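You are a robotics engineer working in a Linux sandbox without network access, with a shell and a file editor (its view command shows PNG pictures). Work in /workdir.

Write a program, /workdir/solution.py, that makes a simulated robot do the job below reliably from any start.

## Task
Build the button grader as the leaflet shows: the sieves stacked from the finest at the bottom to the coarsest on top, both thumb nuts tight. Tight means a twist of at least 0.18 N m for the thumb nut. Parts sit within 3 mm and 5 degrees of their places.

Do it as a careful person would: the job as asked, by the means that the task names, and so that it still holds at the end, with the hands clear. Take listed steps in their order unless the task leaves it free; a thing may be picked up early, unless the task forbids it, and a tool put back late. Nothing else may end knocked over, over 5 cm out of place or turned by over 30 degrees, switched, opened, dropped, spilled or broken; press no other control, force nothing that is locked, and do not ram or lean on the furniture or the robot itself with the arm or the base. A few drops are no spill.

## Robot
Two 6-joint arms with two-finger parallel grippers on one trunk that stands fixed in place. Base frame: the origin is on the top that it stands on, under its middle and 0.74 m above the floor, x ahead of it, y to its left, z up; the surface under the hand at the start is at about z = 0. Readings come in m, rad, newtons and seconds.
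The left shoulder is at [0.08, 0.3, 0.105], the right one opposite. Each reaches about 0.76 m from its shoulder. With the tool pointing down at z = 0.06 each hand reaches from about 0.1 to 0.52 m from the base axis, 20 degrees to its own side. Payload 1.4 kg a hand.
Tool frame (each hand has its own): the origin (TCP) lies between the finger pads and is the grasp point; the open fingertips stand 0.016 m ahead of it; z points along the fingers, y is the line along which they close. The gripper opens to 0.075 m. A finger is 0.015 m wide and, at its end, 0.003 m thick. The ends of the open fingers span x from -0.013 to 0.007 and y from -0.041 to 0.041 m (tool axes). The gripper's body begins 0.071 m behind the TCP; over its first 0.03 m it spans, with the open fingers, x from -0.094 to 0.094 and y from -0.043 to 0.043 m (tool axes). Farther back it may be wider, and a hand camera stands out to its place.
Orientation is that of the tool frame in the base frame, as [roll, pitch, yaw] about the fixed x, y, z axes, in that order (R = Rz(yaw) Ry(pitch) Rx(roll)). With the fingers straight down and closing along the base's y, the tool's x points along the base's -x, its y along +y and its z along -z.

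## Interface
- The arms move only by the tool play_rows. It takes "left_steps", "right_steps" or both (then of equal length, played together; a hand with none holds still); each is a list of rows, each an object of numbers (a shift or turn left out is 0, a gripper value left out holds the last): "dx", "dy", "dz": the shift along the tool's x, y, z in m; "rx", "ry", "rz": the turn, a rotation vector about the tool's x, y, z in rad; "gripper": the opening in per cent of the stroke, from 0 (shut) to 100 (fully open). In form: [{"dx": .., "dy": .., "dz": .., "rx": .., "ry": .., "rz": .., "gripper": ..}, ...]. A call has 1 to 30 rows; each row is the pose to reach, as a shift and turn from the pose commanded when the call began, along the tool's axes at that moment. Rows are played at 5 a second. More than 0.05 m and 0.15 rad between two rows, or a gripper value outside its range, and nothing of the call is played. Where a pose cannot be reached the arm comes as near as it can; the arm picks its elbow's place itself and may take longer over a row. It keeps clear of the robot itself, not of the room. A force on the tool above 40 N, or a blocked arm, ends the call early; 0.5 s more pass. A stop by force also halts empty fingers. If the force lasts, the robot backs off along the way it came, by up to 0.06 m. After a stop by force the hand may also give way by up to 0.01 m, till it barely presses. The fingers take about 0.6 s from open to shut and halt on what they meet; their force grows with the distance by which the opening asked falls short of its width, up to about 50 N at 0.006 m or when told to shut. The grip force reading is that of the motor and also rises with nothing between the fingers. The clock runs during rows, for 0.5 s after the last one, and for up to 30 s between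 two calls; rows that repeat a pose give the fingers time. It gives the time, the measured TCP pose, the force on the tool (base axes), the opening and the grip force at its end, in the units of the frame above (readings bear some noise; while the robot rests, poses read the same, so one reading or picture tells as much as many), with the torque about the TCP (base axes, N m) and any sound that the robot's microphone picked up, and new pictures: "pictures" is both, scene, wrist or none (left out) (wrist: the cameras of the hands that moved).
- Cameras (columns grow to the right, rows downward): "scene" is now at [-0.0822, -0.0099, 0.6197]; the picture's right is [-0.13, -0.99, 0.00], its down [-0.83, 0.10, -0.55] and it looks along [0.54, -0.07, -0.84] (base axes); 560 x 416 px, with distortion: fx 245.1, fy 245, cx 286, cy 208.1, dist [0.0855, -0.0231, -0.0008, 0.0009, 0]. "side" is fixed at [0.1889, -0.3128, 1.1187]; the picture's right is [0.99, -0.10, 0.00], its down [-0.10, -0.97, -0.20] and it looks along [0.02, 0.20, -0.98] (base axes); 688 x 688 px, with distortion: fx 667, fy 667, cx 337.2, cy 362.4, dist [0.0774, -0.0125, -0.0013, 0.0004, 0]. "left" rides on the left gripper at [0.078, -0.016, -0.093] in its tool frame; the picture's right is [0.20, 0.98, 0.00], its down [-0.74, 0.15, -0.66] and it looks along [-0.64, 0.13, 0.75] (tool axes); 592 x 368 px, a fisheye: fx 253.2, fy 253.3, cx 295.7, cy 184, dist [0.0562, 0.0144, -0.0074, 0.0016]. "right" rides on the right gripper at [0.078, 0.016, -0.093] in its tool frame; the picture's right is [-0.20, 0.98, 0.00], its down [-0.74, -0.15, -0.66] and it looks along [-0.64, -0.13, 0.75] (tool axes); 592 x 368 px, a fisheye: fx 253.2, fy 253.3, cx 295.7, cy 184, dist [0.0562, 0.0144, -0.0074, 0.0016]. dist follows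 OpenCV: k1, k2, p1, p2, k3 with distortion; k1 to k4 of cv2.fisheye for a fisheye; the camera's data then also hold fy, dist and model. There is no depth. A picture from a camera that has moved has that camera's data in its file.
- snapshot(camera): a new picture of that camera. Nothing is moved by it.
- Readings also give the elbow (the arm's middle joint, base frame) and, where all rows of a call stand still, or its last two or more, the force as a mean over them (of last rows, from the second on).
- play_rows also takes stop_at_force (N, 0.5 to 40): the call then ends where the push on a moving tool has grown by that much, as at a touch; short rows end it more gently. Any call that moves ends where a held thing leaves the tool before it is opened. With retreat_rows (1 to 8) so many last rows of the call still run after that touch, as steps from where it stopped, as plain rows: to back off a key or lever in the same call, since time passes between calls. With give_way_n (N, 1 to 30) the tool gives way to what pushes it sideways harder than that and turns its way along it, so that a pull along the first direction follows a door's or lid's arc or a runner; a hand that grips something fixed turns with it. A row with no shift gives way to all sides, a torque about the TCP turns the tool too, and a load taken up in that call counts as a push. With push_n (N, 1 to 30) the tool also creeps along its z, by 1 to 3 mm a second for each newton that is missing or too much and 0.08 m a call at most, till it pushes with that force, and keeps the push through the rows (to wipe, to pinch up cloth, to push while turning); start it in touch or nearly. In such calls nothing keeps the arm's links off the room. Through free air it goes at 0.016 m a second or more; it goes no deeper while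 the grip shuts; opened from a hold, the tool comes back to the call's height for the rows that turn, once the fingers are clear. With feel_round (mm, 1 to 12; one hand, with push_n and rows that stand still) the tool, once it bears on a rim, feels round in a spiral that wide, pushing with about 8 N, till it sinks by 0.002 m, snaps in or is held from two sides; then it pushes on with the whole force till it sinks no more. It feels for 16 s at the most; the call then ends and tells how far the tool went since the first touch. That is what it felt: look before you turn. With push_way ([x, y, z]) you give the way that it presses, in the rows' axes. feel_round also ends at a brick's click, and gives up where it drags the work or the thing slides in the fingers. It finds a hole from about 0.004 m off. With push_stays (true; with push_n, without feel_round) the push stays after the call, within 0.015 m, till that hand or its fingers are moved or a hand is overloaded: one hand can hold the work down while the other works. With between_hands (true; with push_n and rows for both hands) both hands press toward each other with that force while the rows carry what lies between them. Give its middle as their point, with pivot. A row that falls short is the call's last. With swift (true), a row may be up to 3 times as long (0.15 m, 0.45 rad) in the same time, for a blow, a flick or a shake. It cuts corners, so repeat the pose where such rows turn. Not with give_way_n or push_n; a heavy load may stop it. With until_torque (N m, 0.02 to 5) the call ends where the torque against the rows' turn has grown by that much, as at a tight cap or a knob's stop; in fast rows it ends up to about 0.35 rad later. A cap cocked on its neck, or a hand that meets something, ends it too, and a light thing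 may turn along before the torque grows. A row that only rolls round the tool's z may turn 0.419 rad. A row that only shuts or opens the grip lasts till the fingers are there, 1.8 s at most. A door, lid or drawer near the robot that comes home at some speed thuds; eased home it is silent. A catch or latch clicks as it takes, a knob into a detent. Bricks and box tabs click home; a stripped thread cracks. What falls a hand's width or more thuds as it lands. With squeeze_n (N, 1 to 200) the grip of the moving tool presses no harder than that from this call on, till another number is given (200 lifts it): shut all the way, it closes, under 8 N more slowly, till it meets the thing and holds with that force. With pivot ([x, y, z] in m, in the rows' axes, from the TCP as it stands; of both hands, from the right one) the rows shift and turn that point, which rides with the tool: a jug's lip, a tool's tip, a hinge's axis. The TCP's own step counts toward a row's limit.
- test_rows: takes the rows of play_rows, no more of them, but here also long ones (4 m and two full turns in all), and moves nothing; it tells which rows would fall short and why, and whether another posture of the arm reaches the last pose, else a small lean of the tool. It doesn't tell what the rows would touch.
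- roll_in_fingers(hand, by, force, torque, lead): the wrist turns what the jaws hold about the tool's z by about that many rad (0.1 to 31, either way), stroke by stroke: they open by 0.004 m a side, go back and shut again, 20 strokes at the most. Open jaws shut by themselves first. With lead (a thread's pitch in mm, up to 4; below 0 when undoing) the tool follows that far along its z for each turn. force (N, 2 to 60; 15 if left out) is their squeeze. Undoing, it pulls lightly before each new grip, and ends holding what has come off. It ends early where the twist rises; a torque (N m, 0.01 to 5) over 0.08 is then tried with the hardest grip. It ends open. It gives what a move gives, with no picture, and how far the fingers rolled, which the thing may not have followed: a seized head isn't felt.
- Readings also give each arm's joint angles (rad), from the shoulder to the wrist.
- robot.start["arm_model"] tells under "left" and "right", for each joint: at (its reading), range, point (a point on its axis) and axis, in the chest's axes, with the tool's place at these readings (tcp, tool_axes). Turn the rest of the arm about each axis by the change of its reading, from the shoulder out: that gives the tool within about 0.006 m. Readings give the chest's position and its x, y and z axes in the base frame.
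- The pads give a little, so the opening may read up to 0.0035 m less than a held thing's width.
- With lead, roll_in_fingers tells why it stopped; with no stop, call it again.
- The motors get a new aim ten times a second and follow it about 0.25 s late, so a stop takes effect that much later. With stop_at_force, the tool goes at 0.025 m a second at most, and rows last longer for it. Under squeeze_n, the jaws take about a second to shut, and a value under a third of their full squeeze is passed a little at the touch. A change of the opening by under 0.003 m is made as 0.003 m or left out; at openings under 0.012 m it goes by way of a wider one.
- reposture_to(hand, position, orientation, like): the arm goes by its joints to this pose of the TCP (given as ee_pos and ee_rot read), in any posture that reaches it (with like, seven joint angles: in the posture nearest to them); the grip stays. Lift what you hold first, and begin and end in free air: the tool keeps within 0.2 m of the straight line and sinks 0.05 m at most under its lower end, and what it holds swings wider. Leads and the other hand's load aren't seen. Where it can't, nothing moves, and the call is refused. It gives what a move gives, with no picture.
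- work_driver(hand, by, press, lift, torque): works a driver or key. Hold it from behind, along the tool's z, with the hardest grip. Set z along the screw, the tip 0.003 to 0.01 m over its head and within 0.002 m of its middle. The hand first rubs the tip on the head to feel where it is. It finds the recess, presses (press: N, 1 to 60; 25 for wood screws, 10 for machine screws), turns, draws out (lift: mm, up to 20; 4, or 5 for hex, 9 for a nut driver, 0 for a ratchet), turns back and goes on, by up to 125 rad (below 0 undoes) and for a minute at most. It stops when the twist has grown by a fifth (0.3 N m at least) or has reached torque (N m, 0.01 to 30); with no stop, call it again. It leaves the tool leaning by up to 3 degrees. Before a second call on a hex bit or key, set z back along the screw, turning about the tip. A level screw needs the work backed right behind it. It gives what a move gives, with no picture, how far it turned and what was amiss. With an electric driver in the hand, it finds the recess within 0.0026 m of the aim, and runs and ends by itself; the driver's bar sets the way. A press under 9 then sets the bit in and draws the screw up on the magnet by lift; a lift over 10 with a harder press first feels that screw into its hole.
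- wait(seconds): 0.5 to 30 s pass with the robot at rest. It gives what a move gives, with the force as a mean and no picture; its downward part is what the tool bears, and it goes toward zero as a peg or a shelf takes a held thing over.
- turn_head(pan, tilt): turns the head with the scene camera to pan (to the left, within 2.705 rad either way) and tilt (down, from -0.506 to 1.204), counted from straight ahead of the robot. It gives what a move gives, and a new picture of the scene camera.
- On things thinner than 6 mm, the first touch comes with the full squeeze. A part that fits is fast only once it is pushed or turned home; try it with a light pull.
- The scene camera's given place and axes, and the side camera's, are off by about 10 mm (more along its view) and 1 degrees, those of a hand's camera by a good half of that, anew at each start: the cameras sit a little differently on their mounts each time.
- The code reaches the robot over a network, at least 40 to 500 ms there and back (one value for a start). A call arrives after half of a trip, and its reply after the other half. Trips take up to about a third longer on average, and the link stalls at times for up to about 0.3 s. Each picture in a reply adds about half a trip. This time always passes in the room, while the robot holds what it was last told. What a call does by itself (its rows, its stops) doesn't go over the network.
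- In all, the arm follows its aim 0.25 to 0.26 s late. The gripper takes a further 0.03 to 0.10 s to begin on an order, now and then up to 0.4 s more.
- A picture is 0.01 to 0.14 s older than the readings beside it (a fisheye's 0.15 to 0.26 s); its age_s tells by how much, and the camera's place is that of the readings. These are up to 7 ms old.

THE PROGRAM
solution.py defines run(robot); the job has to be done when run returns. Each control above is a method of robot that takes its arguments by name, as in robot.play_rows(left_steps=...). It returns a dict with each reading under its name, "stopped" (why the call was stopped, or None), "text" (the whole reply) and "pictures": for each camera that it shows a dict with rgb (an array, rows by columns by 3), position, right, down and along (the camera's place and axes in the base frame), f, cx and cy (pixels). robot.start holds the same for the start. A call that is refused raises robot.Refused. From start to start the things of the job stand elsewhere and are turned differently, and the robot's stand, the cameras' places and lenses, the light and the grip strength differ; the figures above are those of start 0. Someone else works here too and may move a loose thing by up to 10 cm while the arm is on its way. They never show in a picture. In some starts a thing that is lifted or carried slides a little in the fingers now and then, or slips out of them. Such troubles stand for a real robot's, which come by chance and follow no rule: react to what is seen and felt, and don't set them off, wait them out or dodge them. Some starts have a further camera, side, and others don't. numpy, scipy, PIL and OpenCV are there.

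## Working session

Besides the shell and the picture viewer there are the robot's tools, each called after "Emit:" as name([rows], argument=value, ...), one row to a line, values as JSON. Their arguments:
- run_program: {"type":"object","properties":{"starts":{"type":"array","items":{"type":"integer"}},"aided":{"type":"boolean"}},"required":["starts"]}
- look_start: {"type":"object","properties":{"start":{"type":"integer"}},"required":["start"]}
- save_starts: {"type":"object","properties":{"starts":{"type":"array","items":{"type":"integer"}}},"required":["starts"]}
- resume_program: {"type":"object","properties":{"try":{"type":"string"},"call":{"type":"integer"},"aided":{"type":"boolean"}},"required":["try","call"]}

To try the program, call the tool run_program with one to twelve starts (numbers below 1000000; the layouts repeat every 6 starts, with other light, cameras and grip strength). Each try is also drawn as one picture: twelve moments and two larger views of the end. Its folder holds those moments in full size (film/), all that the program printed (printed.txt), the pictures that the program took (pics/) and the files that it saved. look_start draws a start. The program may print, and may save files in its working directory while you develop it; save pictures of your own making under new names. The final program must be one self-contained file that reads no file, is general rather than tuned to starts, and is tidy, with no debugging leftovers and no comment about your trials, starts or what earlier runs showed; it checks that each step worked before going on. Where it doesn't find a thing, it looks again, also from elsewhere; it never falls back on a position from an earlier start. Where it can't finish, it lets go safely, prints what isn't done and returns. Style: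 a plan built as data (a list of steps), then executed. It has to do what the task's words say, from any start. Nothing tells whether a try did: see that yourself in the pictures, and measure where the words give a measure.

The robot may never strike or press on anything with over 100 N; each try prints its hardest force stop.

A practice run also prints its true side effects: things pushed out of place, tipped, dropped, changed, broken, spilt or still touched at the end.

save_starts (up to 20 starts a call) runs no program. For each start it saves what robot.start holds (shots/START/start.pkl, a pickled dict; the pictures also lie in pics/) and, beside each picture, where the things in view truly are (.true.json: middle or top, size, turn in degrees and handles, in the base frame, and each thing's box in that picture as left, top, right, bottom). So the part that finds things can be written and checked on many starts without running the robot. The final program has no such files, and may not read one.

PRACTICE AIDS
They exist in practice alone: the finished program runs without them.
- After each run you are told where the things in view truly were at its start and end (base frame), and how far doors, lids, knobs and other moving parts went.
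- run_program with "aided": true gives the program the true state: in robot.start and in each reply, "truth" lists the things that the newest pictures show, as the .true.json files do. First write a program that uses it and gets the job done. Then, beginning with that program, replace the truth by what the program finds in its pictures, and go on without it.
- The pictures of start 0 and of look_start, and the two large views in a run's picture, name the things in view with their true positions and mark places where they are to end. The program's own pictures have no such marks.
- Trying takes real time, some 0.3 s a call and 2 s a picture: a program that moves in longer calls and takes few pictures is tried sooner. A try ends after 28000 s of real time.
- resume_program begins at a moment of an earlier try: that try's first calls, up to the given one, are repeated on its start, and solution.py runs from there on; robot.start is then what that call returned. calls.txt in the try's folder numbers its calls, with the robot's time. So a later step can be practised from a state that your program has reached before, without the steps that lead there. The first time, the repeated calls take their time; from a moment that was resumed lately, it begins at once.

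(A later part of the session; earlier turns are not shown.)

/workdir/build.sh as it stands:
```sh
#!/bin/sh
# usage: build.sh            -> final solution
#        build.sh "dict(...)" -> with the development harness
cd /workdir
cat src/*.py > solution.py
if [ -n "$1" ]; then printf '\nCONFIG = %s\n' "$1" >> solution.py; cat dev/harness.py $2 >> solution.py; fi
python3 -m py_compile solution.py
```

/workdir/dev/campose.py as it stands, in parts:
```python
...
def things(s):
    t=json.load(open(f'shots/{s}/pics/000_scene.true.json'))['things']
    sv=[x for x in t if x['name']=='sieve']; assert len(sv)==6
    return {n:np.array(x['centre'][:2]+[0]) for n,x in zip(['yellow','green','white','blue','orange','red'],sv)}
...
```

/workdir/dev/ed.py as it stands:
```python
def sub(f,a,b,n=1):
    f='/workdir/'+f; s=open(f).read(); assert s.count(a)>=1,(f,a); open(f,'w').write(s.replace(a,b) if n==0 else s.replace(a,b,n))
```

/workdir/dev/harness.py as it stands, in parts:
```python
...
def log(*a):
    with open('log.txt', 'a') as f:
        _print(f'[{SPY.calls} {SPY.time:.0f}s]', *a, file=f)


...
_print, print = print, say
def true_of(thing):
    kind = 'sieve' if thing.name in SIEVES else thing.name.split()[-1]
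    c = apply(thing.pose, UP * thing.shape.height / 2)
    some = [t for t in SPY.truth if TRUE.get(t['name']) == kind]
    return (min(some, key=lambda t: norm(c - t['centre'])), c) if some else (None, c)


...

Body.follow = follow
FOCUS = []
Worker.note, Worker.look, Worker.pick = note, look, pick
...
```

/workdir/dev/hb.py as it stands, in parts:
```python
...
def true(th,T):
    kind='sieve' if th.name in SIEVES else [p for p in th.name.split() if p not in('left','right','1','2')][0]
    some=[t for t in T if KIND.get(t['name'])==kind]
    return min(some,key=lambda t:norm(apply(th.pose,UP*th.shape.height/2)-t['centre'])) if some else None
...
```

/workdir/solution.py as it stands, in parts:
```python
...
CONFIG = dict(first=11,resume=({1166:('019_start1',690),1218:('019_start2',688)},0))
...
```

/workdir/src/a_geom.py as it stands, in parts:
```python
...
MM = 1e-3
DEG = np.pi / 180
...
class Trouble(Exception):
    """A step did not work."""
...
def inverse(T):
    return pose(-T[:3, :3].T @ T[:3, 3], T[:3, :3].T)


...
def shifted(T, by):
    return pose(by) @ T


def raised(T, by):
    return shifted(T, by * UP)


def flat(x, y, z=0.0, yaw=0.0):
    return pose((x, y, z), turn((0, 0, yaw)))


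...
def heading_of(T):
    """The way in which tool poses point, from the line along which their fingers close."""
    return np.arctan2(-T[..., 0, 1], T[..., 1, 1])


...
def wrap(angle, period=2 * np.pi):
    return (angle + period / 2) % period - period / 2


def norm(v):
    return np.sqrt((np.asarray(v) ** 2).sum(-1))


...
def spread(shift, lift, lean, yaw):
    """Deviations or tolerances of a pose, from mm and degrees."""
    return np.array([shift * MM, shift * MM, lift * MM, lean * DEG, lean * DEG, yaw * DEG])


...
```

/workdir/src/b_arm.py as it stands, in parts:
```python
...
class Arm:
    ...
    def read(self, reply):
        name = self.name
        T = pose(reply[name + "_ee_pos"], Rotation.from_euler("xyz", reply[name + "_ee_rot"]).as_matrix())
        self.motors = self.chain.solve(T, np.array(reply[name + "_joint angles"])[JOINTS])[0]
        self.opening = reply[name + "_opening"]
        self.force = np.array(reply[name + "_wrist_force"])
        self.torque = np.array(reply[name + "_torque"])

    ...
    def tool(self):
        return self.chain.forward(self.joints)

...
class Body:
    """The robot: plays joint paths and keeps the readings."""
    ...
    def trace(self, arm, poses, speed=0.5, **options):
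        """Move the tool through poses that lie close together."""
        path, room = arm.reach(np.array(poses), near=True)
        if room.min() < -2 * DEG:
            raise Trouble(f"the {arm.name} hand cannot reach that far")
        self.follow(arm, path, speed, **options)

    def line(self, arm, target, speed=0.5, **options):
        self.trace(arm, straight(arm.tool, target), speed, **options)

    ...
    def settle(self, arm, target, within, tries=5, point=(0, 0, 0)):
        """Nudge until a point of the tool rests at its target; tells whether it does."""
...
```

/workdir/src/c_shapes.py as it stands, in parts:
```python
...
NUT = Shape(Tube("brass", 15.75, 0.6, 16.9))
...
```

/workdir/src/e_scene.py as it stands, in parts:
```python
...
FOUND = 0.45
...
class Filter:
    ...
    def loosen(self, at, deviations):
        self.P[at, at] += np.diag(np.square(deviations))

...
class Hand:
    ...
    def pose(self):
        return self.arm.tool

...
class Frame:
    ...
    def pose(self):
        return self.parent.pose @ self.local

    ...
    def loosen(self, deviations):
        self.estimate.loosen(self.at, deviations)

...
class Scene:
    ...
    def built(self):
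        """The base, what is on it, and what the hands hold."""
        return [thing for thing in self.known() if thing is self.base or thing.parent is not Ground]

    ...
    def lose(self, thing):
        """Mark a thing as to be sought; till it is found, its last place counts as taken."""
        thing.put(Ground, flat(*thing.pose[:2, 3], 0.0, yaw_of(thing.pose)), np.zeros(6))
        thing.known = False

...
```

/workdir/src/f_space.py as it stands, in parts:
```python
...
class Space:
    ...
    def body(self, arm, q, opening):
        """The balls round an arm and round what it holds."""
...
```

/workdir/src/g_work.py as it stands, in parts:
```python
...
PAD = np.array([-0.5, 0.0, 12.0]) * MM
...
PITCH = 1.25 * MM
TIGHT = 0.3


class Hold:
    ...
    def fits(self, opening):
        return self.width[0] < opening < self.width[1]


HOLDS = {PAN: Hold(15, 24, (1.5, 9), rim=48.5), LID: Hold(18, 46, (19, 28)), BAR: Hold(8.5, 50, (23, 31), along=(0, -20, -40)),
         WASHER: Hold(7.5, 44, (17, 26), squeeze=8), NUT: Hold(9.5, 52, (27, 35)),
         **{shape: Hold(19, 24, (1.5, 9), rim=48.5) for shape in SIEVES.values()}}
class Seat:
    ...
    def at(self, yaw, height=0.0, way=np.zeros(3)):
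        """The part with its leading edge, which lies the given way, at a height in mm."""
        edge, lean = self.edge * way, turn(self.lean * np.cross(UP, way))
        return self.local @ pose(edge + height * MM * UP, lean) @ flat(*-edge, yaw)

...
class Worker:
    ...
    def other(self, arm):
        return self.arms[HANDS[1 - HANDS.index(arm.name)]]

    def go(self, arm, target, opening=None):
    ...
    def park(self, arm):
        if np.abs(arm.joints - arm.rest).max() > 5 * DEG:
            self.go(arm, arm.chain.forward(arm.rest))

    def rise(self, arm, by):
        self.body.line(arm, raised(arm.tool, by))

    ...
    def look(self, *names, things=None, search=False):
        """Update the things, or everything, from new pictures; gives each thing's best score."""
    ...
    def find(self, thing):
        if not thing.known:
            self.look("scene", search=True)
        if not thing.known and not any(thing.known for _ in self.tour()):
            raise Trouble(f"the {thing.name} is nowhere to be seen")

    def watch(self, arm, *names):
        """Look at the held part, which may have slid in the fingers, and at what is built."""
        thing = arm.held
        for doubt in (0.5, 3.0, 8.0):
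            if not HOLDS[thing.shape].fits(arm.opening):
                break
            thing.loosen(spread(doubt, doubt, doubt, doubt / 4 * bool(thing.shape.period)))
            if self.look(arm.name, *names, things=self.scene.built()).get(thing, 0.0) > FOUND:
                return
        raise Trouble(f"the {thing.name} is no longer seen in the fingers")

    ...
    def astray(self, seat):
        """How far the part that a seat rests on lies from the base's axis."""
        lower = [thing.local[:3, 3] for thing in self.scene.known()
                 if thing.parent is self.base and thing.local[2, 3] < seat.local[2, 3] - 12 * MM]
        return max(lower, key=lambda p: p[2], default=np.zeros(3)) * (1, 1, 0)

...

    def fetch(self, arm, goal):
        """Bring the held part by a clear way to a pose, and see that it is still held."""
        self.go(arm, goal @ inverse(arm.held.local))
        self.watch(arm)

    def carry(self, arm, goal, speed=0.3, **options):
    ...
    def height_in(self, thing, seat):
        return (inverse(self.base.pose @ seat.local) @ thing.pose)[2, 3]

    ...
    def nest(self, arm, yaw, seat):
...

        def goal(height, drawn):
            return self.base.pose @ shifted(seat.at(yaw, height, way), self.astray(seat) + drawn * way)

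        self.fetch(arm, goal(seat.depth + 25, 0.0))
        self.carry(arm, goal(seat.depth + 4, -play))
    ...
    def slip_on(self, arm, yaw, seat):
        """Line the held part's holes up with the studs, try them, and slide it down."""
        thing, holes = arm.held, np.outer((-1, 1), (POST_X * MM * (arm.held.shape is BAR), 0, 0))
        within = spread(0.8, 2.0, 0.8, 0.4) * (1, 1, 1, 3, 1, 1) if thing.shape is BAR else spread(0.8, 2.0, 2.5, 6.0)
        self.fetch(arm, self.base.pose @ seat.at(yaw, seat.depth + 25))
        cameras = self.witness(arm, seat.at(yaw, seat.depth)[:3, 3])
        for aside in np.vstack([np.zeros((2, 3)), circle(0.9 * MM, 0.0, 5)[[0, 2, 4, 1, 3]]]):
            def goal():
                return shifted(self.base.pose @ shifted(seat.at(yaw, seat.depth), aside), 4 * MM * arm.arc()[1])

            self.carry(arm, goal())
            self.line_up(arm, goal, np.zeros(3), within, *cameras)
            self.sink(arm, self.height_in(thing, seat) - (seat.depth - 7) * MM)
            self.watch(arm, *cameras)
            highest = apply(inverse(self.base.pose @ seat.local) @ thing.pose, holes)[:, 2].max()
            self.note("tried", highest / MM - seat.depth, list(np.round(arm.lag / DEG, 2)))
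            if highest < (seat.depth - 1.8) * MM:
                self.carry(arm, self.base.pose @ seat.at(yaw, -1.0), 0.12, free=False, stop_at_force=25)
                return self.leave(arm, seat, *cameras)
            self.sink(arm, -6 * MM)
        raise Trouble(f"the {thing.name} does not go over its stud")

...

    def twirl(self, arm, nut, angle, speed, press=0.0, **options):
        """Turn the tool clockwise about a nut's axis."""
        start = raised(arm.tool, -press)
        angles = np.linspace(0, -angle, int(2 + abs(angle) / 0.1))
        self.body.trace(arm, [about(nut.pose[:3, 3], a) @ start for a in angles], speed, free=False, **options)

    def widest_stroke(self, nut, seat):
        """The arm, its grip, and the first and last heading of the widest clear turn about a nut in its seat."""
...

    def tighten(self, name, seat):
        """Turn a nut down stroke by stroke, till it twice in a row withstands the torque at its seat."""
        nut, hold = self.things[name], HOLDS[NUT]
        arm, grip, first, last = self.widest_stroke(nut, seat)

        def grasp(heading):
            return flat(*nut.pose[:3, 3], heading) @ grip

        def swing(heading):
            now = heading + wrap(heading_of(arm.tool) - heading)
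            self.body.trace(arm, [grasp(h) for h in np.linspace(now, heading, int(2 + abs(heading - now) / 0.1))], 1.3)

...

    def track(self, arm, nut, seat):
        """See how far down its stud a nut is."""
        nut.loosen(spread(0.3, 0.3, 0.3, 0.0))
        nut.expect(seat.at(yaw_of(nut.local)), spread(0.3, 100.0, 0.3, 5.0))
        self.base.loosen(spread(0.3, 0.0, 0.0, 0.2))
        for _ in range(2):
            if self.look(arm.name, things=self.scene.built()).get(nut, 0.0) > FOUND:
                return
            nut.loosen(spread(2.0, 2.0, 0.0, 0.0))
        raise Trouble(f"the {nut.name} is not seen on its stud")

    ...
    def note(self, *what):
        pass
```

```bash
cd /workdir && cat lg.sh; W=170 ./lg.sh 019_start1 | grep -E "STEP|look" | awk '/STEP 5 /,/STEP 7 /' | cut -c1-170 | head -50; W=200 ./lg.sh 024_start1 | grep -E "STEP|turned|stroke|STOPPED" | head -70
```

```text
#!/bin/sh
# lg.sh RUN [from,to] : condensed log
sed -n "${2:-1,\$}p" /workdir/runs/$1/log.txt | sed -E 's/ +/ /g' | cut -c1-${W:-260}
[192 363s] STEP 5 stack the green sieve t=363 pics=41 cpu=61 real=440
[197 376s] look right green:0.00 | base [-8.3 -4.2 0.3] tilt 0.3/0 yaw -1.7;
[199 378s] look scene base:0.81 pan:0.51 green:0.78 | base [-6.8 -5.9 0.3] tilt 0.3/0 yaw -1.8; green [-15.0 -5.0 -0.4] tilt 0.0/0;
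[202 383s] look right base:0.63 green:0.62 lid:0.36 | base [-6.8 -6.2 0.3] tilt 0.3/0 yaw -1.6; green [-12.6 -6.2 -0.4] tilt 0.0/0;
[205 387s] look right base:0.79 green:0.73 lid:0.08 | base [-6.8 -6.3 0.3] tilt 0.3/0 yaw -1.7; green [-12.6 -6.2 -0.4] tilt 0.1/0;
[208 391s] look right base:0.69 green:0.83 | base [-7.0 -6.4 0.3] tilt 0.3/0 yaw -1.7; green [-12.7 -6.0 -0.5] tilt 0.1/0;
[214 400s] look right base:0.67 green:0.82 | green [-11.3 -6.3 -0.9] tilt 1.8/2; base [-6.9 -6.4 0.3] tilt 0.3/0 yaw -1.6;
[222 425s] look right green:0.77 | base [-6.9 -6.5 0.3] tilt 0.3/0 yaw -1.6; green [-13.1 -6.4 -0.4] tilt 0.0/0;
[225 428s] look right base:0.95 green:0.80 | base [-7.1 -6.7 0.3] tilt 0.3/0 yaw -1.8; green [-13.5 -6.1 -0.5] tilt 0.1/0;
[228 432s] look right base:0.96 green:0.81 | base [-7.2 -6.7 0.3] tilt 0.3/0 yaw -1.9; green [-13.1 -6.0 -0.5] tilt 0.1/0;
[235 442s] look right green:0.84 | green [-9.4 -6.2 -1.9] tilt 0.5/1; base [-7.2 -6.7 0.3] tilt 0.3/0 yaw -1.9;
[239 455s] look right base:0.75 green:0.67 | green [-6.7 -7.2 -1.5] tilt 6.7/7; base [-7.0 -7.1 0.4] tilt 0.3/0 yaw -1.8;
[242 459s] look right base:0.72 yellow:0.51 green:0.69 | green [-6.6 -7.7 -1.5] tilt 5.2/5; base [-6.9 -7.1 0.4] tilt 0.3/0 yaw -1.8;
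[248 467s] look right base:0.74 yellow:0.54 green:0.73 | green [-7.0 -6.8 -1.6] tilt 5.0/5; base [-7.0 -7.2 0.4] tilt 0.3/0 yaw -1.8;
[257 481s] look right base:0.74 yellow:0.50 green:0.68 | base [-7.7 -7.1 0.4] tilt 0.3/0 yaw -1.9; green [-6.8 -6.8 -1.3] tilt 3.7/5;
[264 491s] look right base:0.77 yellow:0.52 green:0.60 | base [-8.1 -6.9 0.4] tilt 0.3/0 yaw -2.0; green [-7.8 -7.1 -0.7] tilt 3.4/5;
[270 501s] look right base:0.78 green:0.62 | base [-6.3 -7.1 0.4] tilt 0.3/0 yaw -2.2; green [-6.4 -6.8 -0.6] tilt 3.7/5;
[273 504s] look right base:0.70 green:0.52 pan:0.20 | base [-6.3 -7.1 0.4] tilt 0.3/0 yaw -2.2; green [-6.6 -6.8 -0.7] tilt 3.8/5;
[276 508s] look right base:0.70 green:0.65 | base [-6.4 -7.0 0.4] tilt 0.2/0 yaw -2.2; green [-6.5 -6.1 -0.7] tilt 3.9/5;
[282 517s] look right base:0.76 yellow:0.58 green:0.73 | green [-5.6 -6.4 -0.3] tilt 4.6/5; base [-6.4 -7.0 0.4] tilt 0.2/0 yaw -2.2;
[285 521s] look right base:0.74 yellow:0.57 green:0.79 | green [-5.9 -6.6 -1.0] tilt 4.6/5; base [-6.4 -7.1 0.4] tilt 0.2/0 yaw -2.2;
[288 524s] look right base:0.74 yellow:0.53 green:0.79 | green [-6.1 -7.1 -0.3] tilt 5.1/6; base [-6.5 -7.2 0.4] tilt 0.2/0 yaw -2.2;
[297 538s] look right base:0.71 green:0.74 | base [-6.5 -7.5 0.4] tilt 0.2/0 yaw -2.1; green [-6.3 -6.5 -0.8] tilt 1.1/0;
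[307 553s] look right base:0.72 green:0.69 | base [-6.0 -7.7 0.4] tilt 0.2/0 yaw -1.9; green [-6.0 -7.6 -0.9] tilt 0.9/0;
[310 559s] STEP 6 stack the white sieve t=559 pics=64 cpu=85 real=696
[314 571s] look left base:0.67 white:0.80 | base [-6.4 -6.3 0.4] tilt 0.2/0 yaw -1.3; white [-1.4 -6.8 -0.4] tilt 0.1/0;
[317 574s] look left base:0.64 white:0.76 nut 1:0.53 washer 1:0.34 | base [-6.7 -5.9 0.4] tilt 0.2/0 yaw -1.2; white [-1.6 -6.7 -0.3] tilt 0.1/0;
[320 578s] look left base:0.57 white:0.76 pan:0.50 washer 1:0.31 | base [-7.0 -5.8 0.4] tilt 0.2/0 yaw -1.2; white [-1.9 -6.8 -0.3] tilt 0.1/0;
[326 587s] look left base:0.61 white:0.80 | white [-0.6 -6.1 -1.8] tilt 2.1/2; base [-7.0 -5.7 0.4] tilt 0.2/0 yaw -1.2;
[329 594s] look left base:0.77 yellow:0.56 white:0.77 | white [-6.1 -5.6 -1.4] tilt 5.0/6; base [-7.0 -5.7 0.4] tilt 0.2/0 yaw -1.2;
[332 597s] look left base:0.77 white:0.82 | white [-5.8 -5.9 -2.1] tilt 5.5/6; base [-7.0 -5.6 0.4] tilt 0.2/0 yaw -1.2;
[338 606s] look left base:0.75 green:0.59 white:0.81 | white [-5.2 -5.1 -1.8] tilt 4.2/5; base [-7.1 -5.6 0.4] tilt 0.2/0 yaw -1.1;
[344 614s] look left base:0.78 white:0.80 | white [-5.5 -5.3 -2.3] tilt 4.0/5; base [-7.1 -5.6 0.4] tilt 0.2/0 yaw -1.1;
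[350 622s] look left base:0.78 white:0.80 | white [-5.6 -5.0 -1.8] tilt 3.7/4; base [-7.1 -5.5 0.4] tilt 0.2/0 yaw -1.1;
[356 631s] look left base:0.76 white:0.80 | white [-4.9 -5.0 -2.5] tilt 4.4/5; base [-7.2 -5.5 0.4] tilt 0.2/0 yaw -1.1;
[362 639s] look left base:0.74 white:0.80 | white [-5.3 -5.7 -2.6] tilt 3.5/4; base [-7.2 -5.4 0.4] tilt 0.2/0 yaw -1.1;
[371 654s] look left base:0.77 yellow:0.52 green:0.49 white:0.81 | base [-7.1 -6.0 0.4] tilt 0.2/0 yaw -1.0; white [-6.5 -5.6 -1.9] tilt 1.4/0;
[374 659s] STEP 7 stack the blue sieve t=659 pics=76 cpu=89 real=815
[690 0s] STEP 11 put the bar over the studs t=0 pics=0 cpu=0 real=0
[706 1192s] STOPPED stopped in row 6 (right hand): the held thing left the tool; the commanded pose is now the measured one
[763 1269s] STEP 12 put the left washer on t=1269 pics=25 cpu=8 real=206
[805 1340s] STEP 13 put the right washer on t=1340 pics=40 cpu=12 real=329
[858 1426s] STEP 14 start the left nut t=1426 pics=59 cpu=18 real=465
[904 1509s] STEP 15 start the right nut t=1509 pics=72 cpu=22 real=666
[922 1546s] STOPPED stopped in row 12 (right hand): the held thing left the tool; the commanded pose is now the measured one
[940 1572s] STOPPED stopped in row 6 (right hand): the held thing left the tool; the commanded pose is now the measured one
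[978 1632s] STEP 16 tighten the left nut t=1632 pics=91 cpu=29 real=891
[978 1632s] stroke left 50.0 4.0 -116.0
[991 1666s] turned 119.17 [ 12.0 -10.0 8.0] [-9.0 -0.9 -2.7] 7.39
[998 1688s] turned 119.19 [ 17.0 -11.0 8.0] [-8.5 -1.2 -1.5] 7.06
[1007 1713s] turned 118.68 [18.0 -5.0 14.0] [-8.1 -0.5 -0.8] 6.76
[1014 1735s] turned 119.11 [12.0 -4.0 13.0] [-8.2 -0.2 -0.4] 6.51
[1020 1755s] turned 118.28 [20.0 14.0 14.0] [-7.7 0.1 -1.3] 6.0
[1027 1776s] turned 119.26 [ 16.0 -11.0 12.0] [-8.6 1.1 -2.0] 5.63
[1033 1796s] turned 119.14 [22.0 -5.0 12.0] [-8.5 -0.8 -1.6] 5.18
[1040 1819s] turned 119.06 [14.0 -1.0 13.0] [-8.1 0.4 -2.3] 4.88
[1047 1842s] turned 119.19 [ 4.0 0.0 13.0] [-8.7 1.9 -1.0] 4.48
[1054 1863s] turned 118.88 [24.0 -3.0 13.0] [-8.4 0.1 -0.9] 4.21
[1061 1886s] turned 119.14 [ 8.0 -7.0 11.0] [-8.7 0.5 -1.9] 3.7
[1070 1910s] turned 118.62 [24.0 11.0 11.0] [-8.2 -0.3 -1.0] 3.18
[1076 1931s] turned 118.92 [19.0 1.0 12.0] [-8.6 -0.5 -0.3] 2.88
[1083 1953s] turned 118.86 [20.0 4.0 13.0] [-8.7 -0.4 -0.5] 2.38
[1090 1976s] turned 119.12 [ 17.0 -11.0 9.0] [-8.2 0.0 -2.1] 2.0
[1096 1996s] turned 118.86 [ 9.0 1.0 12.0] [-8.4 -0.4 -1.6] 1.66
[1104 2021s] turned 119.13 [ 18.0 -12.0 10.0] [-9.2 -0.3 -1.8] 1.21
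[1111 2041s] STOPPED stopped in row 20 (left hand): the torque grew by the amount asked; the commanded pose is now the measured one
[1111 2041s] turned 90.58 [ -1.0 7.0 -41.0] [ 5.8 -0.7 4.7] 0.77
[1118 2054s] STOPPED stopped in row 5 (left hand): the torque grew by the amount asked; the commanded pose is now the measured one
[1118 2054s] turned 2.64 [-12.0 -2.0 -51.0] [ 1.5 8.3 -1.9] 0.46
[1121 2062s] STEP 17 tighten the right nut t=2062 pics=111 cpu=37 real=2392
[1121 2062s] stroke right 35.0 85.44 -4.56
[1132 2091s] turned 89.37 [28.0 20.0 16.0] [ 1.7 -5.2 0.0] 8.0
[1138 2108s] turned 88.74 [14.0 -3.0 16.0] [ 0.7 -5.6 -0.2] 7.74
[1144 2120s] STOPPED stopped in row 4 (right hand): the torque grew by the amount asked; the commanded pose is now the measured one
[1144 2120s] turned 8.99 [ 3.0 30.0 -13.0] [-4.4 0.8 0.3] 7.4
[1150 2133s] STOPPED stopped in row 10 (right hand): the torque grew by the amount asked; the commanded pose is now the measured one
[1150 2133s] turned 16.18 [ 13.0 13.0 -13.0] [-2.0 0.6 -0.3] 7.35
[1157 2154s] turned 89.21 [30.0 20.0 16.0] [ 2.3 -7.0 -0.7] 7.31
[1163 2167s] STOPPED stopped in row 4 (right hand): the torque grew by the amount asked; the commanded pose is now the measured one
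[1163 2167s] turned 13.0 [ -5.0 34.0 -13.0] [-3.0 2.4 0.0] 6.94
[1172 2191s] turned 88.37 [ 4.0 4.0 18.0] [ 0.6 -5.3 0.0] 6.92
[1178 2208s] turned 88.14 [-8.0 9.0 11.0] [ 0.4 -4.6 0.6] 6.66
[1185 2221s] STOPPED stopped in row 4 (right hand): the torque grew by the amount asked; the commanded pose is now the measured one
[1185 2221s] turned 7.79 [ 8.0 25.0 -16.0] [-4.3 2.0 -0.1] 6.38
[1192 2236s] STOPPED stopped in row 15 (right hand): the torque grew by the amount asked; the commanded pose is now the measured one
[1192 2236s] turned 25.94 [ 2.0 31.0 -17.0] [-2.0 1.5 -0.3] 6.23
[1199 2249s] STOPPED stopped in row 9 (right hand): the torque grew by the amount asked; the commanded pose is now the measured one
[1199 2249s] turned 13.18 [ 11.0 -1.0 -12.0] [-2.1 -0.3 -0.4] 6.1
[1205 2259s] STOPPED stopped in row 4 (right hand): the torque grew by the amount asked; the commanded pose is now the measured one
[1205 2259s] turned 1.71 [-8.0 11.0 -2.0] [-2.4 0.4 -0.8] 6.17
[1211 2273s] STOPPED stopped in row 16 (right hand): the torque grew by the amount asked; the commanded pose is now the measured one
[1211 2273s] turned 29.88 [11.0 15.0 -6.0] [-1.4 -0.1 -1.0] 6.09
[1213 2277s] stroke right 35.0 84.71 -5.29
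[1223 2299s] turned 89.25 [16.0 15.0 15.0] [ 2.8 -5.1 0.7] 5.91
[1229 2316s] turned 89.07 [23.0 1.0 14.0] [ 2.4 -5.5 -0.7] 5.61
[1236 2335s] turned 88.56 [ 5.0 5.0 16.0] [ 1.6 -5.0 -0.2] 5.37
[1242 2347s] STOPPED stopped in row 4 (right hand): the torque grew by the amount asked; the commanded pose is now the measured one
[1242 2347s] turned 6.3 [ 17.0 22.0 -18.0] [-3.7 0.4 0.6] 5.14
[1248 2359s] STOPPED stopped in row 10 (right hand): the torque grew by the amount asked; the commanded pose is now the measured one
[1248 2359s] turned 16.41 [ 1.0 32.0 -17.0] [-1.8 1.4 -0.2] 5.1
[1255 2381s] turned 88.82 [25.0 3.0 15.0] [ 1.8 -6.1 -0.9] 5.05
[1261 2398s] turned 88.38 [-11.0 8.0 18.0] [ 0.9 -4.2 -0.1] 4.75
[1267 2416s] turned 88.75 [-2.0 -3.0 13.0] [ 1.4 -4.6 -1.4] 4.43
[1273 2433s] turned 88.43 [ 1.0 13.0 19.0] [ 1.9 -5.6 -0.1] 4.1
[1279 2450s] turned 88.54 [ 4.0 4.0 17.0] [ 1.8 -4.4 1.2] 3.79
[1286 2470s] turned 88.39 [-5.0 11.0 15.0] [ 2.0 -4.3 0.4] 3.53
[1292 2482s] STOPPED stopped in row 4 (right hand): the torque grew by the amount asked; the commanded pose is now the measured one
[1292 2482s] turned 7.92 [ 11.0 11.0 -19.0] [-3.2 0.6 0.5] 3.19
```

```bash
cd /workdir && cat src/d_view.py | head -130; cat dev/ed.py; cat dev/t3.py
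```

```text
# ---------------------------------------------------------------- pictures

TABLE_HUE = np.array([-0.056, 0.068])
EDGE_BIAS = np.array([0.1, -0.35, 0.0])


class Lens:
    def __init__(self, picture):
        self.focal = np.array([picture["f"], picture.get("fy", picture["f"])])
        self.centre = np.array([picture["cx"], picture["cy"]])
        self.k = np.array(picture.get("dist", np.zeros(5)), float)
        self.fisheye = picture.get("model") == "fisheye"

    def project(self, points):
        x, y, z, k = points[..., 0], points[..., 1], points[..., 2], self.k
        if self.fisheye:
            r = np.hypot(x, y) + 1e-12
            angle = np.minimum(np.arctan2(r, z), 1.7)
            s = angle * angle
            scale = angle * (1 + s * (k[0] + s * (k[1] + s * (k[2] + s * k[3])))) / r
            return np.stack([x * scale, y * scale], -1) * self.focal + self.centre
        x, y = x / np.maximum(z, MM), y / np.maximum(z, MM)
        s = np.minimum(x * x + y * y, 3.0)
        scale = 1 + s * (k[0] + s * (k[1] + s * k[4]))
        return np.stack([x * scale + 2 * k[2] * x * y + k[3] * (s + 2 * x * x),
                         y * scale + 2 * k[3] * x * y + k[2] * (s + 2 * y * y)], -1) * self.focal + self.centre

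    def slopes(self, points):
        """Pixels, and their change with the points."""
        pixels = self.project(points)
        return pixels, np.stack([(self.project(points + 1e-6 * e) - pixels) / 1e-6 for e in np.eye(3)], -1)


def sample(image, pixels):
    grid = pixels.reshape(len(pixels), -1, 2).astype(np.float32)
    found = cv2.remap(image, grid[..., 0], grid[..., 1], cv2.INTER_LINEAR, borderMode=cv2.BORDER_REPLICATE)
    return found.reshape(pixels.shape[:-1] + image.shape[2:])


def hue_of(rgb):
    return (rgb[..., ::2] - rgb[..., 1:2]) / (rgb.sum(-1, keepdims=True) + 30)


class View:
    """One picture, with the pixels marked that the robot itself does not cover."""

    def __init__(self, picture, camera):
        self.camera = camera
        self.lens = Lens(picture)
        self.rgb = cv2.GaussianBlur(picture["rgb"].astype(np.float32), (0, 0), 0.7)
        self.clear = np.zeros(self.rgb.shape[:2], np.uint8)
        self.clear[3:-3, 3:-3] = 1
        if self.lens.fisheye:
            self.clear &= cv2.circle(0 * self.clear, tuple(map(int, self.lens.centre)), int(1.14 * self.lens.focal[0]), 1, -1)
        self.level = 1.0

    def expose(self):
        self.level = float(np.median(self.rgb.sum(-1)[self.clear > 0])) if self.clear.any() else 1.0

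    def pixels(self, points):
        return self.lens.project(apply(inverse(self.camera.pose), points))

    def shows(self, pixels):
        return sample(self.clear, np.round(pixels)) > 0

    def cover_hull(self, points, margin):
        """Strike out the outline of points given in the camera's own frame."""
        blend = np.linspace(0, 1, 5)[:, None, None, None]
        pixels = self.lens.project((points[:, None] * blend + points[None] * (1 - blend)).reshape(-1, 3))
        hull = cv2.convexHull(np.round(pixels).astype(np.int32))
        cv2.fillConvexPoly(self.clear, hull, 0)
        cv2.polylines(self.clear, [hull], True, 0, 2 * margin)

    def cover_balls(self, centres, radii):
        local = apply(inverse(self.camera.pose), centres)
        for point, radius in zip(local, radii):
            if point[2] > 0.3 * norm(point):
                across = unit(np.cross(point, [0.1, 1.0, 0.0]))
                rim = circle(1.1 * radius, 0.0, 8)[:, :2] @ np.array([across, np.cross(unit(point), across)])
                hull = cv2.convexHull(np.clip(np.round(self.lens.project(point + rim)), -4000, 4000).astype(np.int32))
                cv2.fillConvexPoly(self.clear, hull, 0)

    def likeness(self, rgb, tint):
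        """From 0 to 1: how much pixels look like a colour."""
        off, span = hue_of(rgb) - self.camera.cast - tint[..., :2], tint[..., 2:4] - tint[..., :2]
        off = off - span * np.clip((off * span).sum(-1) / (span * span).sum(-1), 0, 1)[..., None]
        level = (rgb.sum(-1) + 1) / self.level
        beyond = np.log(level / np.clip(level, tint[..., 5], tint[..., 6]))
        return np.exp(-0.5 * ((off * off).sum(-1) / tint[..., 4] ** 2 + (beyond / 0.2) ** 2))

    def strength(self, inside, outside, marks):
        """The step from pixels inside an edge to those outside it, and from 0 to 1 how well their colours suit the edge."""
        crease = marks[..., 7] == CREASE
        step = np.where(crease, np.maximum((inside - outside).sum(-1), 0) / np.sqrt(3), norm(inside - outside))
        return step, self.likeness(inside, marks) * (1 - 0.5 * ~crease * self.likeness(outside, marks))

    def contrast(self, pixels, normals, marks, gap):
        """From 0 to 1: how much pixels look like an edge."""
        inside, outside = sample(self.rgb, pixels - gap * normals), sample(self.rgb, pixels + gap * normals)
        step, suit = self.strength(inside, outside, marks)
        return suit * step / (step + 0.015 * (inside.sum(-1) + outside.sum(-1) + 60))

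    def edges(self, pixels, normals, marks, reach):
        """The four likeliest edges on each normal: how far out they lie, and their worth from 0 to 1."""
        offsets = np.arange(-reach - 2.0, reach + 2.1, 0.5)
        line = pixels[:, None] + offsets[:, None] * normals[:, None]
        sideways = normals[:, None, ::-1] * (1, -1)
        rgb = sum(sample(self.rgb, line + k * sideways) for k in (-1, 0, 1)) / 3
        slope = self.strength(rgb[:, :-4], rgb[:, 4:], marks[:, None])[0] / self.level
        suit = self.strength(rgb[:, :-6], rgb[:, 6:], marks[:, None])[1]
        before, here, after = slope[:, :-2], slope[:, 1:-1], slope[:, 2:]
        worth = (here >= np.maximum(before, after)) * (here > 0.014) * np.sqrt(suit) * here / (here + 0.03)
        finer = np.clip(0.25 * (before - after) / np.minimum(before - 2 * here + after, -1e-6), -0.5, 0.5)
        spots = offsets[3:-3] + finer + EDGE_BIAS[marks[:, 7:].astype(int)]
        best = np.argsort(-worth, axis=1)[:, :4]
        return np.take_along_axis(spots, best, 1), np.take_along_axis(worth * (worth > 0.1), best, 1)


def sub(f,a,b,n=1):
    f='/workdir/'+f; s=open(f).read(); assert s.count(a)>=1,(f,a); open(f,'w').write(s.replace(a,b) if n==0 else s.replace(a,b,n))
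from vis import *
import time
ims=[]
for s in range(20):
    st=start(s); arms,sc=fresh(st); t0=time.time()
    tr=truth_of(json.load(open(f'shots/{s}/pics/000_scene.true.json'))['things'])
    v=sc.view('scene',st['pictures']['scene']); sc.balance(v)
    sco=sc.inspect(v,True); e=errs(sc,tr)
    print(s,round(time.time()-t0,1),v.camera.cast*100,' '.join(f"{t.name[:3]}:{norm(e[t.name]):.0f}/{(sco[t] or 0)*100:.0f}" if t.known else f'{t.name[:3]}:--' for t in sc.things.values()))
    print(*(f"   {t.name} {t.pose[:2,3]}" for t in sc.known() if norm(e[t.name])>50),end='')
    if s in (0,4): ims.append(overlay(sc,v,st['pictures']['scene']['rgb'],1.6))
mont(ims,2,1,'view/a.png')
```

```bash
cd /workdir && cp -r src dev/src_bak4 && python3 - <<'EOF'
import sys; sys.path.insert(0,'dev')
from ed import sub
f='src/g_work.py'
s=open(f).read()
a=s.index('    def tighten(self, name, seat):'); b=s.index('    def track(self, arm, nut, seat):')
new='''    def swing(self, arm, nut, grip, heading):
        """Turn the open hand round a nut to a heading."""
        now = heading + wrap(heading_of(arm.tool) - heading)
        headings = np.linspace(now, heading, int(2 + abs(heading - now) / 0.1))
        self.body.trace(arm, [flat(*nut.pose[:3, 3], h) @ grip for h in headings], 1.4)

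    def stroke(self, arm, nut, seat, grip, first, last, squeeze=None):
        """Turn a nut by one stroke, or without a squeeze the open hand alone; gives the torque read at its end."""
        hold = HOLDS[NUT]
        self.swing(arm, nut, grip, first)
        self.track(arm, nut, seat)
        self.body.settle(arm, flat(*nut.pose[:3, 3], first) @ grip, spread(1.3, 1.8, 2.5, 5.0), 3, PAD)
        if squeeze:
            self.body.grip(arm, 0.0, squeeze)
            if not hold.fits(arm.opening):
                self.body.grip(arm, hold.opening)
                raise Trouble(f"the fingers missed the {nut.name}")
        self.twirl(arm, nut, first - last, 1.2)
        torque = (arm.torque + np.cross(arm.tool[:3, 3] - nut.pose[:3, 3], arm.force))[2]
        self.note("turned", squeeze, torque, arm.torque * 100, arm.force, self.height_in(nut, seat) / MM, wrap(heading_of(arm.tool) - last) / DEG)
        self.body.grip(arm, hold.opening)
        return torque

    def tighten(self, name, seat):
        """Turn a nut down till it twice withstands the torque at its seat; the fingers slip before they can harm it."""
        nut = self.things[name]
        arm, grip, first, last = self.widest_stroke(nut, seat)
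        self.park(self.other(arm))
        self.go(arm, flat(*raised(nut.pose, 22 * MM)[:3, 3], (first + last) / 2) @ grip, HOLDS[NUT].opening)
        self.track(arm, nut, seat)
        self.body.line(arm, flat(*nut.pose[:3, 3], (first + last) / 2) @ grip)
        friction, descent = [self.stroke(arm, nut, seat, grip, first, last)], PITCH * (first - last) / (2 * np.pi)
        squeeze, proofs = 25, 0
        for _ in range(int(1.3 * (self.height_in(nut, seat) + 2 * MM) / descent) + 4):
            torque = self.stroke(arm, nut, seat, grip, first, last, squeeze) - np.median(friction)
            if self.height_in(nut, seat) > 2 * MM:
                friction.append(torque + np.median(friction))
            elif torque > TIGHT:
                proofs += 1
            elif torque > TIGHT / 3:
                squeeze += 6
            if proofs == 2:
                break
            nut.nominal = raised(nut.nominal, -descent * (torque < TIGHT / 3))
        self.extra(arm, nut, seat, grip, first, last)
        self.swing(arm, nut, grip, (first + last) / 2)
        self.rise(arm, 28 * MM)
        if proofs < 2:
            raise Trouble(f"the {nut.name} does not come tight at its seat")

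    def extra(self, *what):
        pass

'''
s=s[:a]+new+s[b:]
s=s.replace('TIGHT = 0.3\n','TIGHT = 0.28\n')
open(f,'w').write(s)
sub(f,'''    def twirl(self, arm, nut, angle, speed, press=0.0, **options):''','''    def twirl(self, arm, nut, angle, speed, press=0.0):''')
sub(f,'''for a in angles], speed, free=False, **options)''','''for a in angles], speed, free=False)''')
sub(f,'''        """Look at the held part, which may have slid in the fingers, and at what is built."""''','''        """Look at the held part, which may have slid in the fingers, and at what is built; gives their scores."""''')
sub(f,'''            if self.look(arm.name, *names, things=self.scene.built()).get(thing, 0.0) > FOUND:
                return
        raise Trouble(f"the {thing.name} is no longer seen in the fingers")''','''            scores = self.look(arm.name, *names, things=self.scene.built())
            if scores.get(thing, 0.0) > FOUND:
                return scores
        raise Trouble(f"the {thing.name} is no longer seen in the fingers")''')
sub(f,'''    def fetch(self, arm, goal):
        """Bring the held part by a clear way to a pose, and see that it is still held."""
        self.go(arm, goal @ inverse(arm.held.local))
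        self.watch(arm)
''','''    def fetch(self, arm, place):
        """Bring the held part by a clear way to a place over the base, and see that the base still stands under it."""
        for _ in range(3):
            self.go(arm, self.base.pose @ place @ inverse(arm.held.local))
            before = self.base.pose
            if not any(score > FOUND for thing, score in self.watch(arm).items() if thing is not arm.held):
                self.base.loosen(spread(1.0, 0.0, 0.0, 0.5))
                if self.look("scene", things=[self.base]).get(self.base, 1.0) < 0.3:
                    self.scene.lose(self.base)
                    self.find(self.base)
            if norm(self.base.pose[:3, 3] - before[:3, 3]) < 0.015:
                return
        raise Trouble("the base does not stay in its place")
''')
sub(f,'''        def goal(height, drawn):
            return self.base.pose @ shifted(seat.at(yaw, height, way), self.astray(seat) + drawn * way)

        self.fetch(arm, goal(seat.depth + 25, 0.0))''','''        def goal(height, drawn):
            return self.base.pose @ shifted(seat.at(yaw, height, way), self.astray(seat) + drawn * way)

        self.fetch(arm, seat.at(yaw, seat.depth + 25, way))''')
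sub(f,'''self.fetch(arm, self.base.pose @ seat.at(yaw, seat.depth + 25))''','''self.fetch(arm, seat.at(yaw, seat.depth + 25))''',0)
h='dev/harness.py'
sub(h,'''Body.follow = follow
''','''def track(self, arm, nut, seat, _track=Worker.track):
    FOCUS[:] = [nut]
    _track(self, arm, nut, seat)
    t, b = true_of(nut)[0], true_of(self.base)[0]
    if t:
        log('   nut true', t['centre'], t.get('yaw'), 'base', b and b['centre'], b and b.get('yaw'))


def extra(self, arm, nut, seat, grip, first, last):
    if CONFIG.get('extra') and nut.name == 'right nut':
        for squeeze in (15, 25, 35, 200, None):
            self.stroke(arm, nut, seat, grip, first, last, squeeze)


Worker.track, Worker.extra = track, extra
Body.follow = follow
''')
EOF
python3 - <<'EOF'
import json
t=json.load(open('/workdir/shots/0/pics/000_scene.true.json'))['things']
for x in t: print({k:v for k,v in x.items() if k!='box'})
EOF
./build.sh "dict(extra=1)"; cd dev 2>/dev/null; cd /workdir; timeout 500 python3 dev/t3.py
```

```text
{'name': 'grader base', 'centre': [0.27, -0.057, 0.118], 'size': [0.216, 0.128, 0.237], 'yaw': -90.0, 'tilt': 0, 'foot_top_z': [0.0, 0.237]}
{'name': 'catch pan', 'centre': [0.182, -0.241, 0.013], 'size': [0.1, 0.1, 0.026], 'yaw': -84.0, 'tilt': 0, 'foot_top_z': [0.0, 0.026]}
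{'name': 'sieve', 'centre': [0.368, 0.26, 0.015], 'size': [0.1, 0.1, 0.03], 'yaw': -117.0, 'tilt': 0, 'foot_top_z': [0.0, 0.03]}
{'name': 'sieve', 'centre': [0.212, -0.414, 0.015], 'size': [0.1, 0.1, 0.03], 'yaw': -89.0, 'tilt': 0, 'foot_top_z': [0.0, 0.03]}
{'name': 'sieve', 'centre': [0.233, 0.13, 0.015], 'size': [0.1, 0.1, 0.03], 'yaw': -99.0, 'tilt': 0, 'foot_top_z': [0.0, 0.03]}
{'name': 'sieve', 'centre': [0.381, -0.248, 0.015], 'size': [0.1, 0.1, 0.03], 'yaw': -93.0, 'tilt': 0, 'foot_top_z': [0.0, 0.03]}
{'name': 'sieve', 'centre': [0.214, 0.289, 0.015], 'size': [0.1, 0.1, 0.03], 'yaw': -74.0, 'tilt': 0, 'foot_top_z': [0.0, 0.03]}
{'name': 'sieve', 'centre': [0.368, 0.13, 0.015], 'size': [0.1, 0.1, 0.03], 'yaw': -72.0, 'tilt': 0, 'foot_top_z': [0.0, 0.03]}
{'name': 'grader lid', 'centre': [0.383, -0.391, 0.014], 'size': [0.1, 0.1, 0.028], 'yaw': -82.0, 'tilt': 0, 'foot_top_z': [0.0, 0.028]}
{'name': 'clamp bar', 'centre': [0.41, -0.058, 0.007], 'size': [0.208, 0.028, 0.014], 'yaw': -95.0, 'tilt': 0, 'foot_top_z': [0.0, 0.014]}
{'name': 'rubber washer', 'centre': [0.391, 0.391, 0.005], 'size': [0.023, 0.023, 0.01], 'yaw': -82.0, 'tilt': 0, 'foot_top_z': [0.0, 0.01]}
{'name': 'rubber washer', 'centre': [0.48, -0.417, 0.005], 'size': [0.023, 0.023, 0.01], 'yaw': -75.0, 'tilt': 0, 'foot_top_z': [0.0, 0.01]}
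{'name': 'thumb nut', 'centre': [0.273, 0.393, 0.009], 'size': [0.032, 0.032, 0.018], 'yaw': -114.0, 'tilt': 0, 'foot_top_z': [0.0, 0.018]}
{'name': 'thumb nut', 'centre': [0.231, -0.505, 0.009], 'size': [0.032, 0.032, 0.018], 'yaw': -110.0, 'tilt': 0, 'foot_top_z': [0.0, 0.018]}
{'name': 'leaflet', 'centre': [0.569, 0.242, 0.133], 'size': [0.42, 0.193, 0.265], 'yaw': -88.0, 'tilt': 0, 'foot_top_z': [0.0, 0.265]}
0 4.3 [ 0.42 -1.13] bas:7/84 yel:3/94 gre:7/81 whi:7/95 blu:7/81 ora:3/92 red:5/94 bar:6/100 lid:6/100 pan:9/98 lef:5/100 rig:-- lef:4/100 rig:--
1 4.2 [-0.74  0.59] bas:11/86 yel:11/81 gre:7/99 whi:11/98 blu:10/86 ora:12/90 red:12/87 bar:11/100 lid:11/98 pan:6/89 lef:13/98 rig:9/97 lef:12/100 rig:--
2 3.9 [ 0.71 -1.53] bas:14/81 yel:17/93 gre:-- whi:15/99 blu:13/88 ora:17/93 red:15/98 bar:13/99 lid:10/100 pan:12/96 lef:18/100 rig:-- lef:18/100 rig:--
3 4.1 [-0.07  0.71] bas:12/85 yel:13/89 gre:-- whi:12/99 blu:12/88 ora:14/96 red:13/95 bar:13/98 lid:13/100 pan:8/93 lef:13/100 rig:-- lef:12/100 rig:15/100
4 4.1 [-0.02 -0.93] bas:8/87 yel:6/94 gre:14/87 whi:8/96 blu:9/86 ora:-- red:4/93 bar:7/92 lid:9/100 pan:8/100 lef:15/100 rig:-- lef:12/100 rig:--
5 4.1 [ 0.83 -1.69] bas:4/86 yel:4/84 gre:7/99 whi:5/99 blu:4/92 ora:2/94 red:3/98 bar:4/100 lid:2/100 pan:9/98 lef:4/96 rig:-- lef:3/100 rig:--
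6 4.3 [ 0.56 -0.18] bas:11/81 yel:10/95 gre:-- whi:9/99 blu:16/90 ora:6/96 red:10/93 bar:13/99 lid:18/100 pan:9/95 lef:5/100 rig:-- lef:7/100 rig:--
7 4.4 [ 1.  -1.3] bas:12/81 yel:15/87 gre:16/73 whi:9/98 blu:20/89 ora:10/78 red:14/88 bar:16/99 lid:20/88 pan:14/78 lef:12/95 rig:20/95 lef:15/100 rig:--
8 3.9 [-0.13  0.66] bas:11/86 yel:14/92 gre:-- whi:10/95 blu:11/93 ora:12/96 red:12/89 bar:12/100 lid:15/100 pan:12/94 lef:11/100 rig:-- lef:11/100 rig:--
9 4.1 [-0.48  2.32] bas:1/84 yel:1/88 gre:3/93 whi:2/99 blu:3/82 ora:3/93 red:1/97 bar:1/100 lid:2/100 pan:3/94 lef:3/100 rig:-- lef:3/100 rig:--
10 4.0 [ 1.93 -2.22] bas:16/91 yel:16/98 gre:16/74 whi:15/96 blu:23/81 ora:-- red:18/94 bar:18/92 lid:21/100 pan:10/100 lef:21/100 rig:-- lef:21/100 rig:--
11 4.0 [ 1.38 -1.27] bas:6/87 yel:1/84 gre:12/97 whi:4/98 blu:8/92 ora:2/90 red:3/96 bar:6/100 lid:8/100 pan:12/96 lef:2/100 rig:-- lef:1/100 rig:--
12 4.0 [ 0.82 -0.74] bas:8/83 yel:13/86 gre:8/93 whi:10/99 blu:10/86 ora:12/75 red:11/94 bar:11/99 lid:10/100 pan:5/99 lef:-- rig:-- lef:16/100 rig:--
13 4.1 [0.44 0.26] bas:7/88 yel:7/89 gre:9/87 whi:8/99 blu:8/86 ora:8/96 red:7/93 bar:8/99 lid:8/99 pan:6/99 lef:10/100 rig:8/100 lef:8/100 rig:--
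14 4.0 [ 0.79 -1.15] bas:17/89 yel:15/93 gre:17/77 whi:15/99 blu:19/87 ora:15/95 red:16/96 bar:17/100 lid:19/100 pan:19/96 lef:15/100 rig:-- lef:15/100 rig:--
15 3.9 [ 0.21 -1.31] bas:11/83 yel:15/90 gre:14/87 whi:14/99 blu:14/85 ora:14/94 red:13/98 bar:12/100 lid:11/100 pan:11/99 lef:16/100 rig:-- lef:16/100 rig:--
16 3.9 [ 1.26 -0.45] bas:24/86 yel:26/88 gre:23/92 whi:26/95 blu:24/92 ora:-- red:25/93 bar:24/90 lid:20/100 pan:21/96 lef:22/100 rig:-- lef:22/100 rig:--
17 4.2 [ 1.65 -1.17] bas:17/86 yel:21/91 gre:11/100 whi:19/99 blu:15/92 ora:22/93 red:21/82 bar:18/99 lid:10/100 pan:15/99 lef:25/100 rig:-- lef:25/100 rig:--
18 3.7 [ 0.09 -0.68] bas:8/87 yel:10/85 gre:-- whi:8/99 blu:7/87 ora:7/97 red:8/92 bar:8/99 lid:6/100 pan:7/96 lef:12/100 rig:-- lef:11/100 rig:--
19 3.8 [ 0.85 -1.17] bas:6/82 yel:5/95 gre:11/97 whi:5/98 blu:8/83 ora:5/91 red:4/96 bar:7/100 lid:8/98 pan:7/98 lef:4/100 rig:9/100 lef:5/100 rig:--
```

```bash
cd /workdir && tail -3 solution.py && grep -n "^CONFIG" solution.py; df -h /workdir | tail -1; du -sh runs
```

```text
        say(traceback.format_exc()[-900:])
    finally:
        pickle.dump(SPY.trail, open('trail.pkl', 'wb'))
1846:CONFIG = dict(extra=1)
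/dev/vda        252G  2.9G   79G   4% /
1.4G	runs
```

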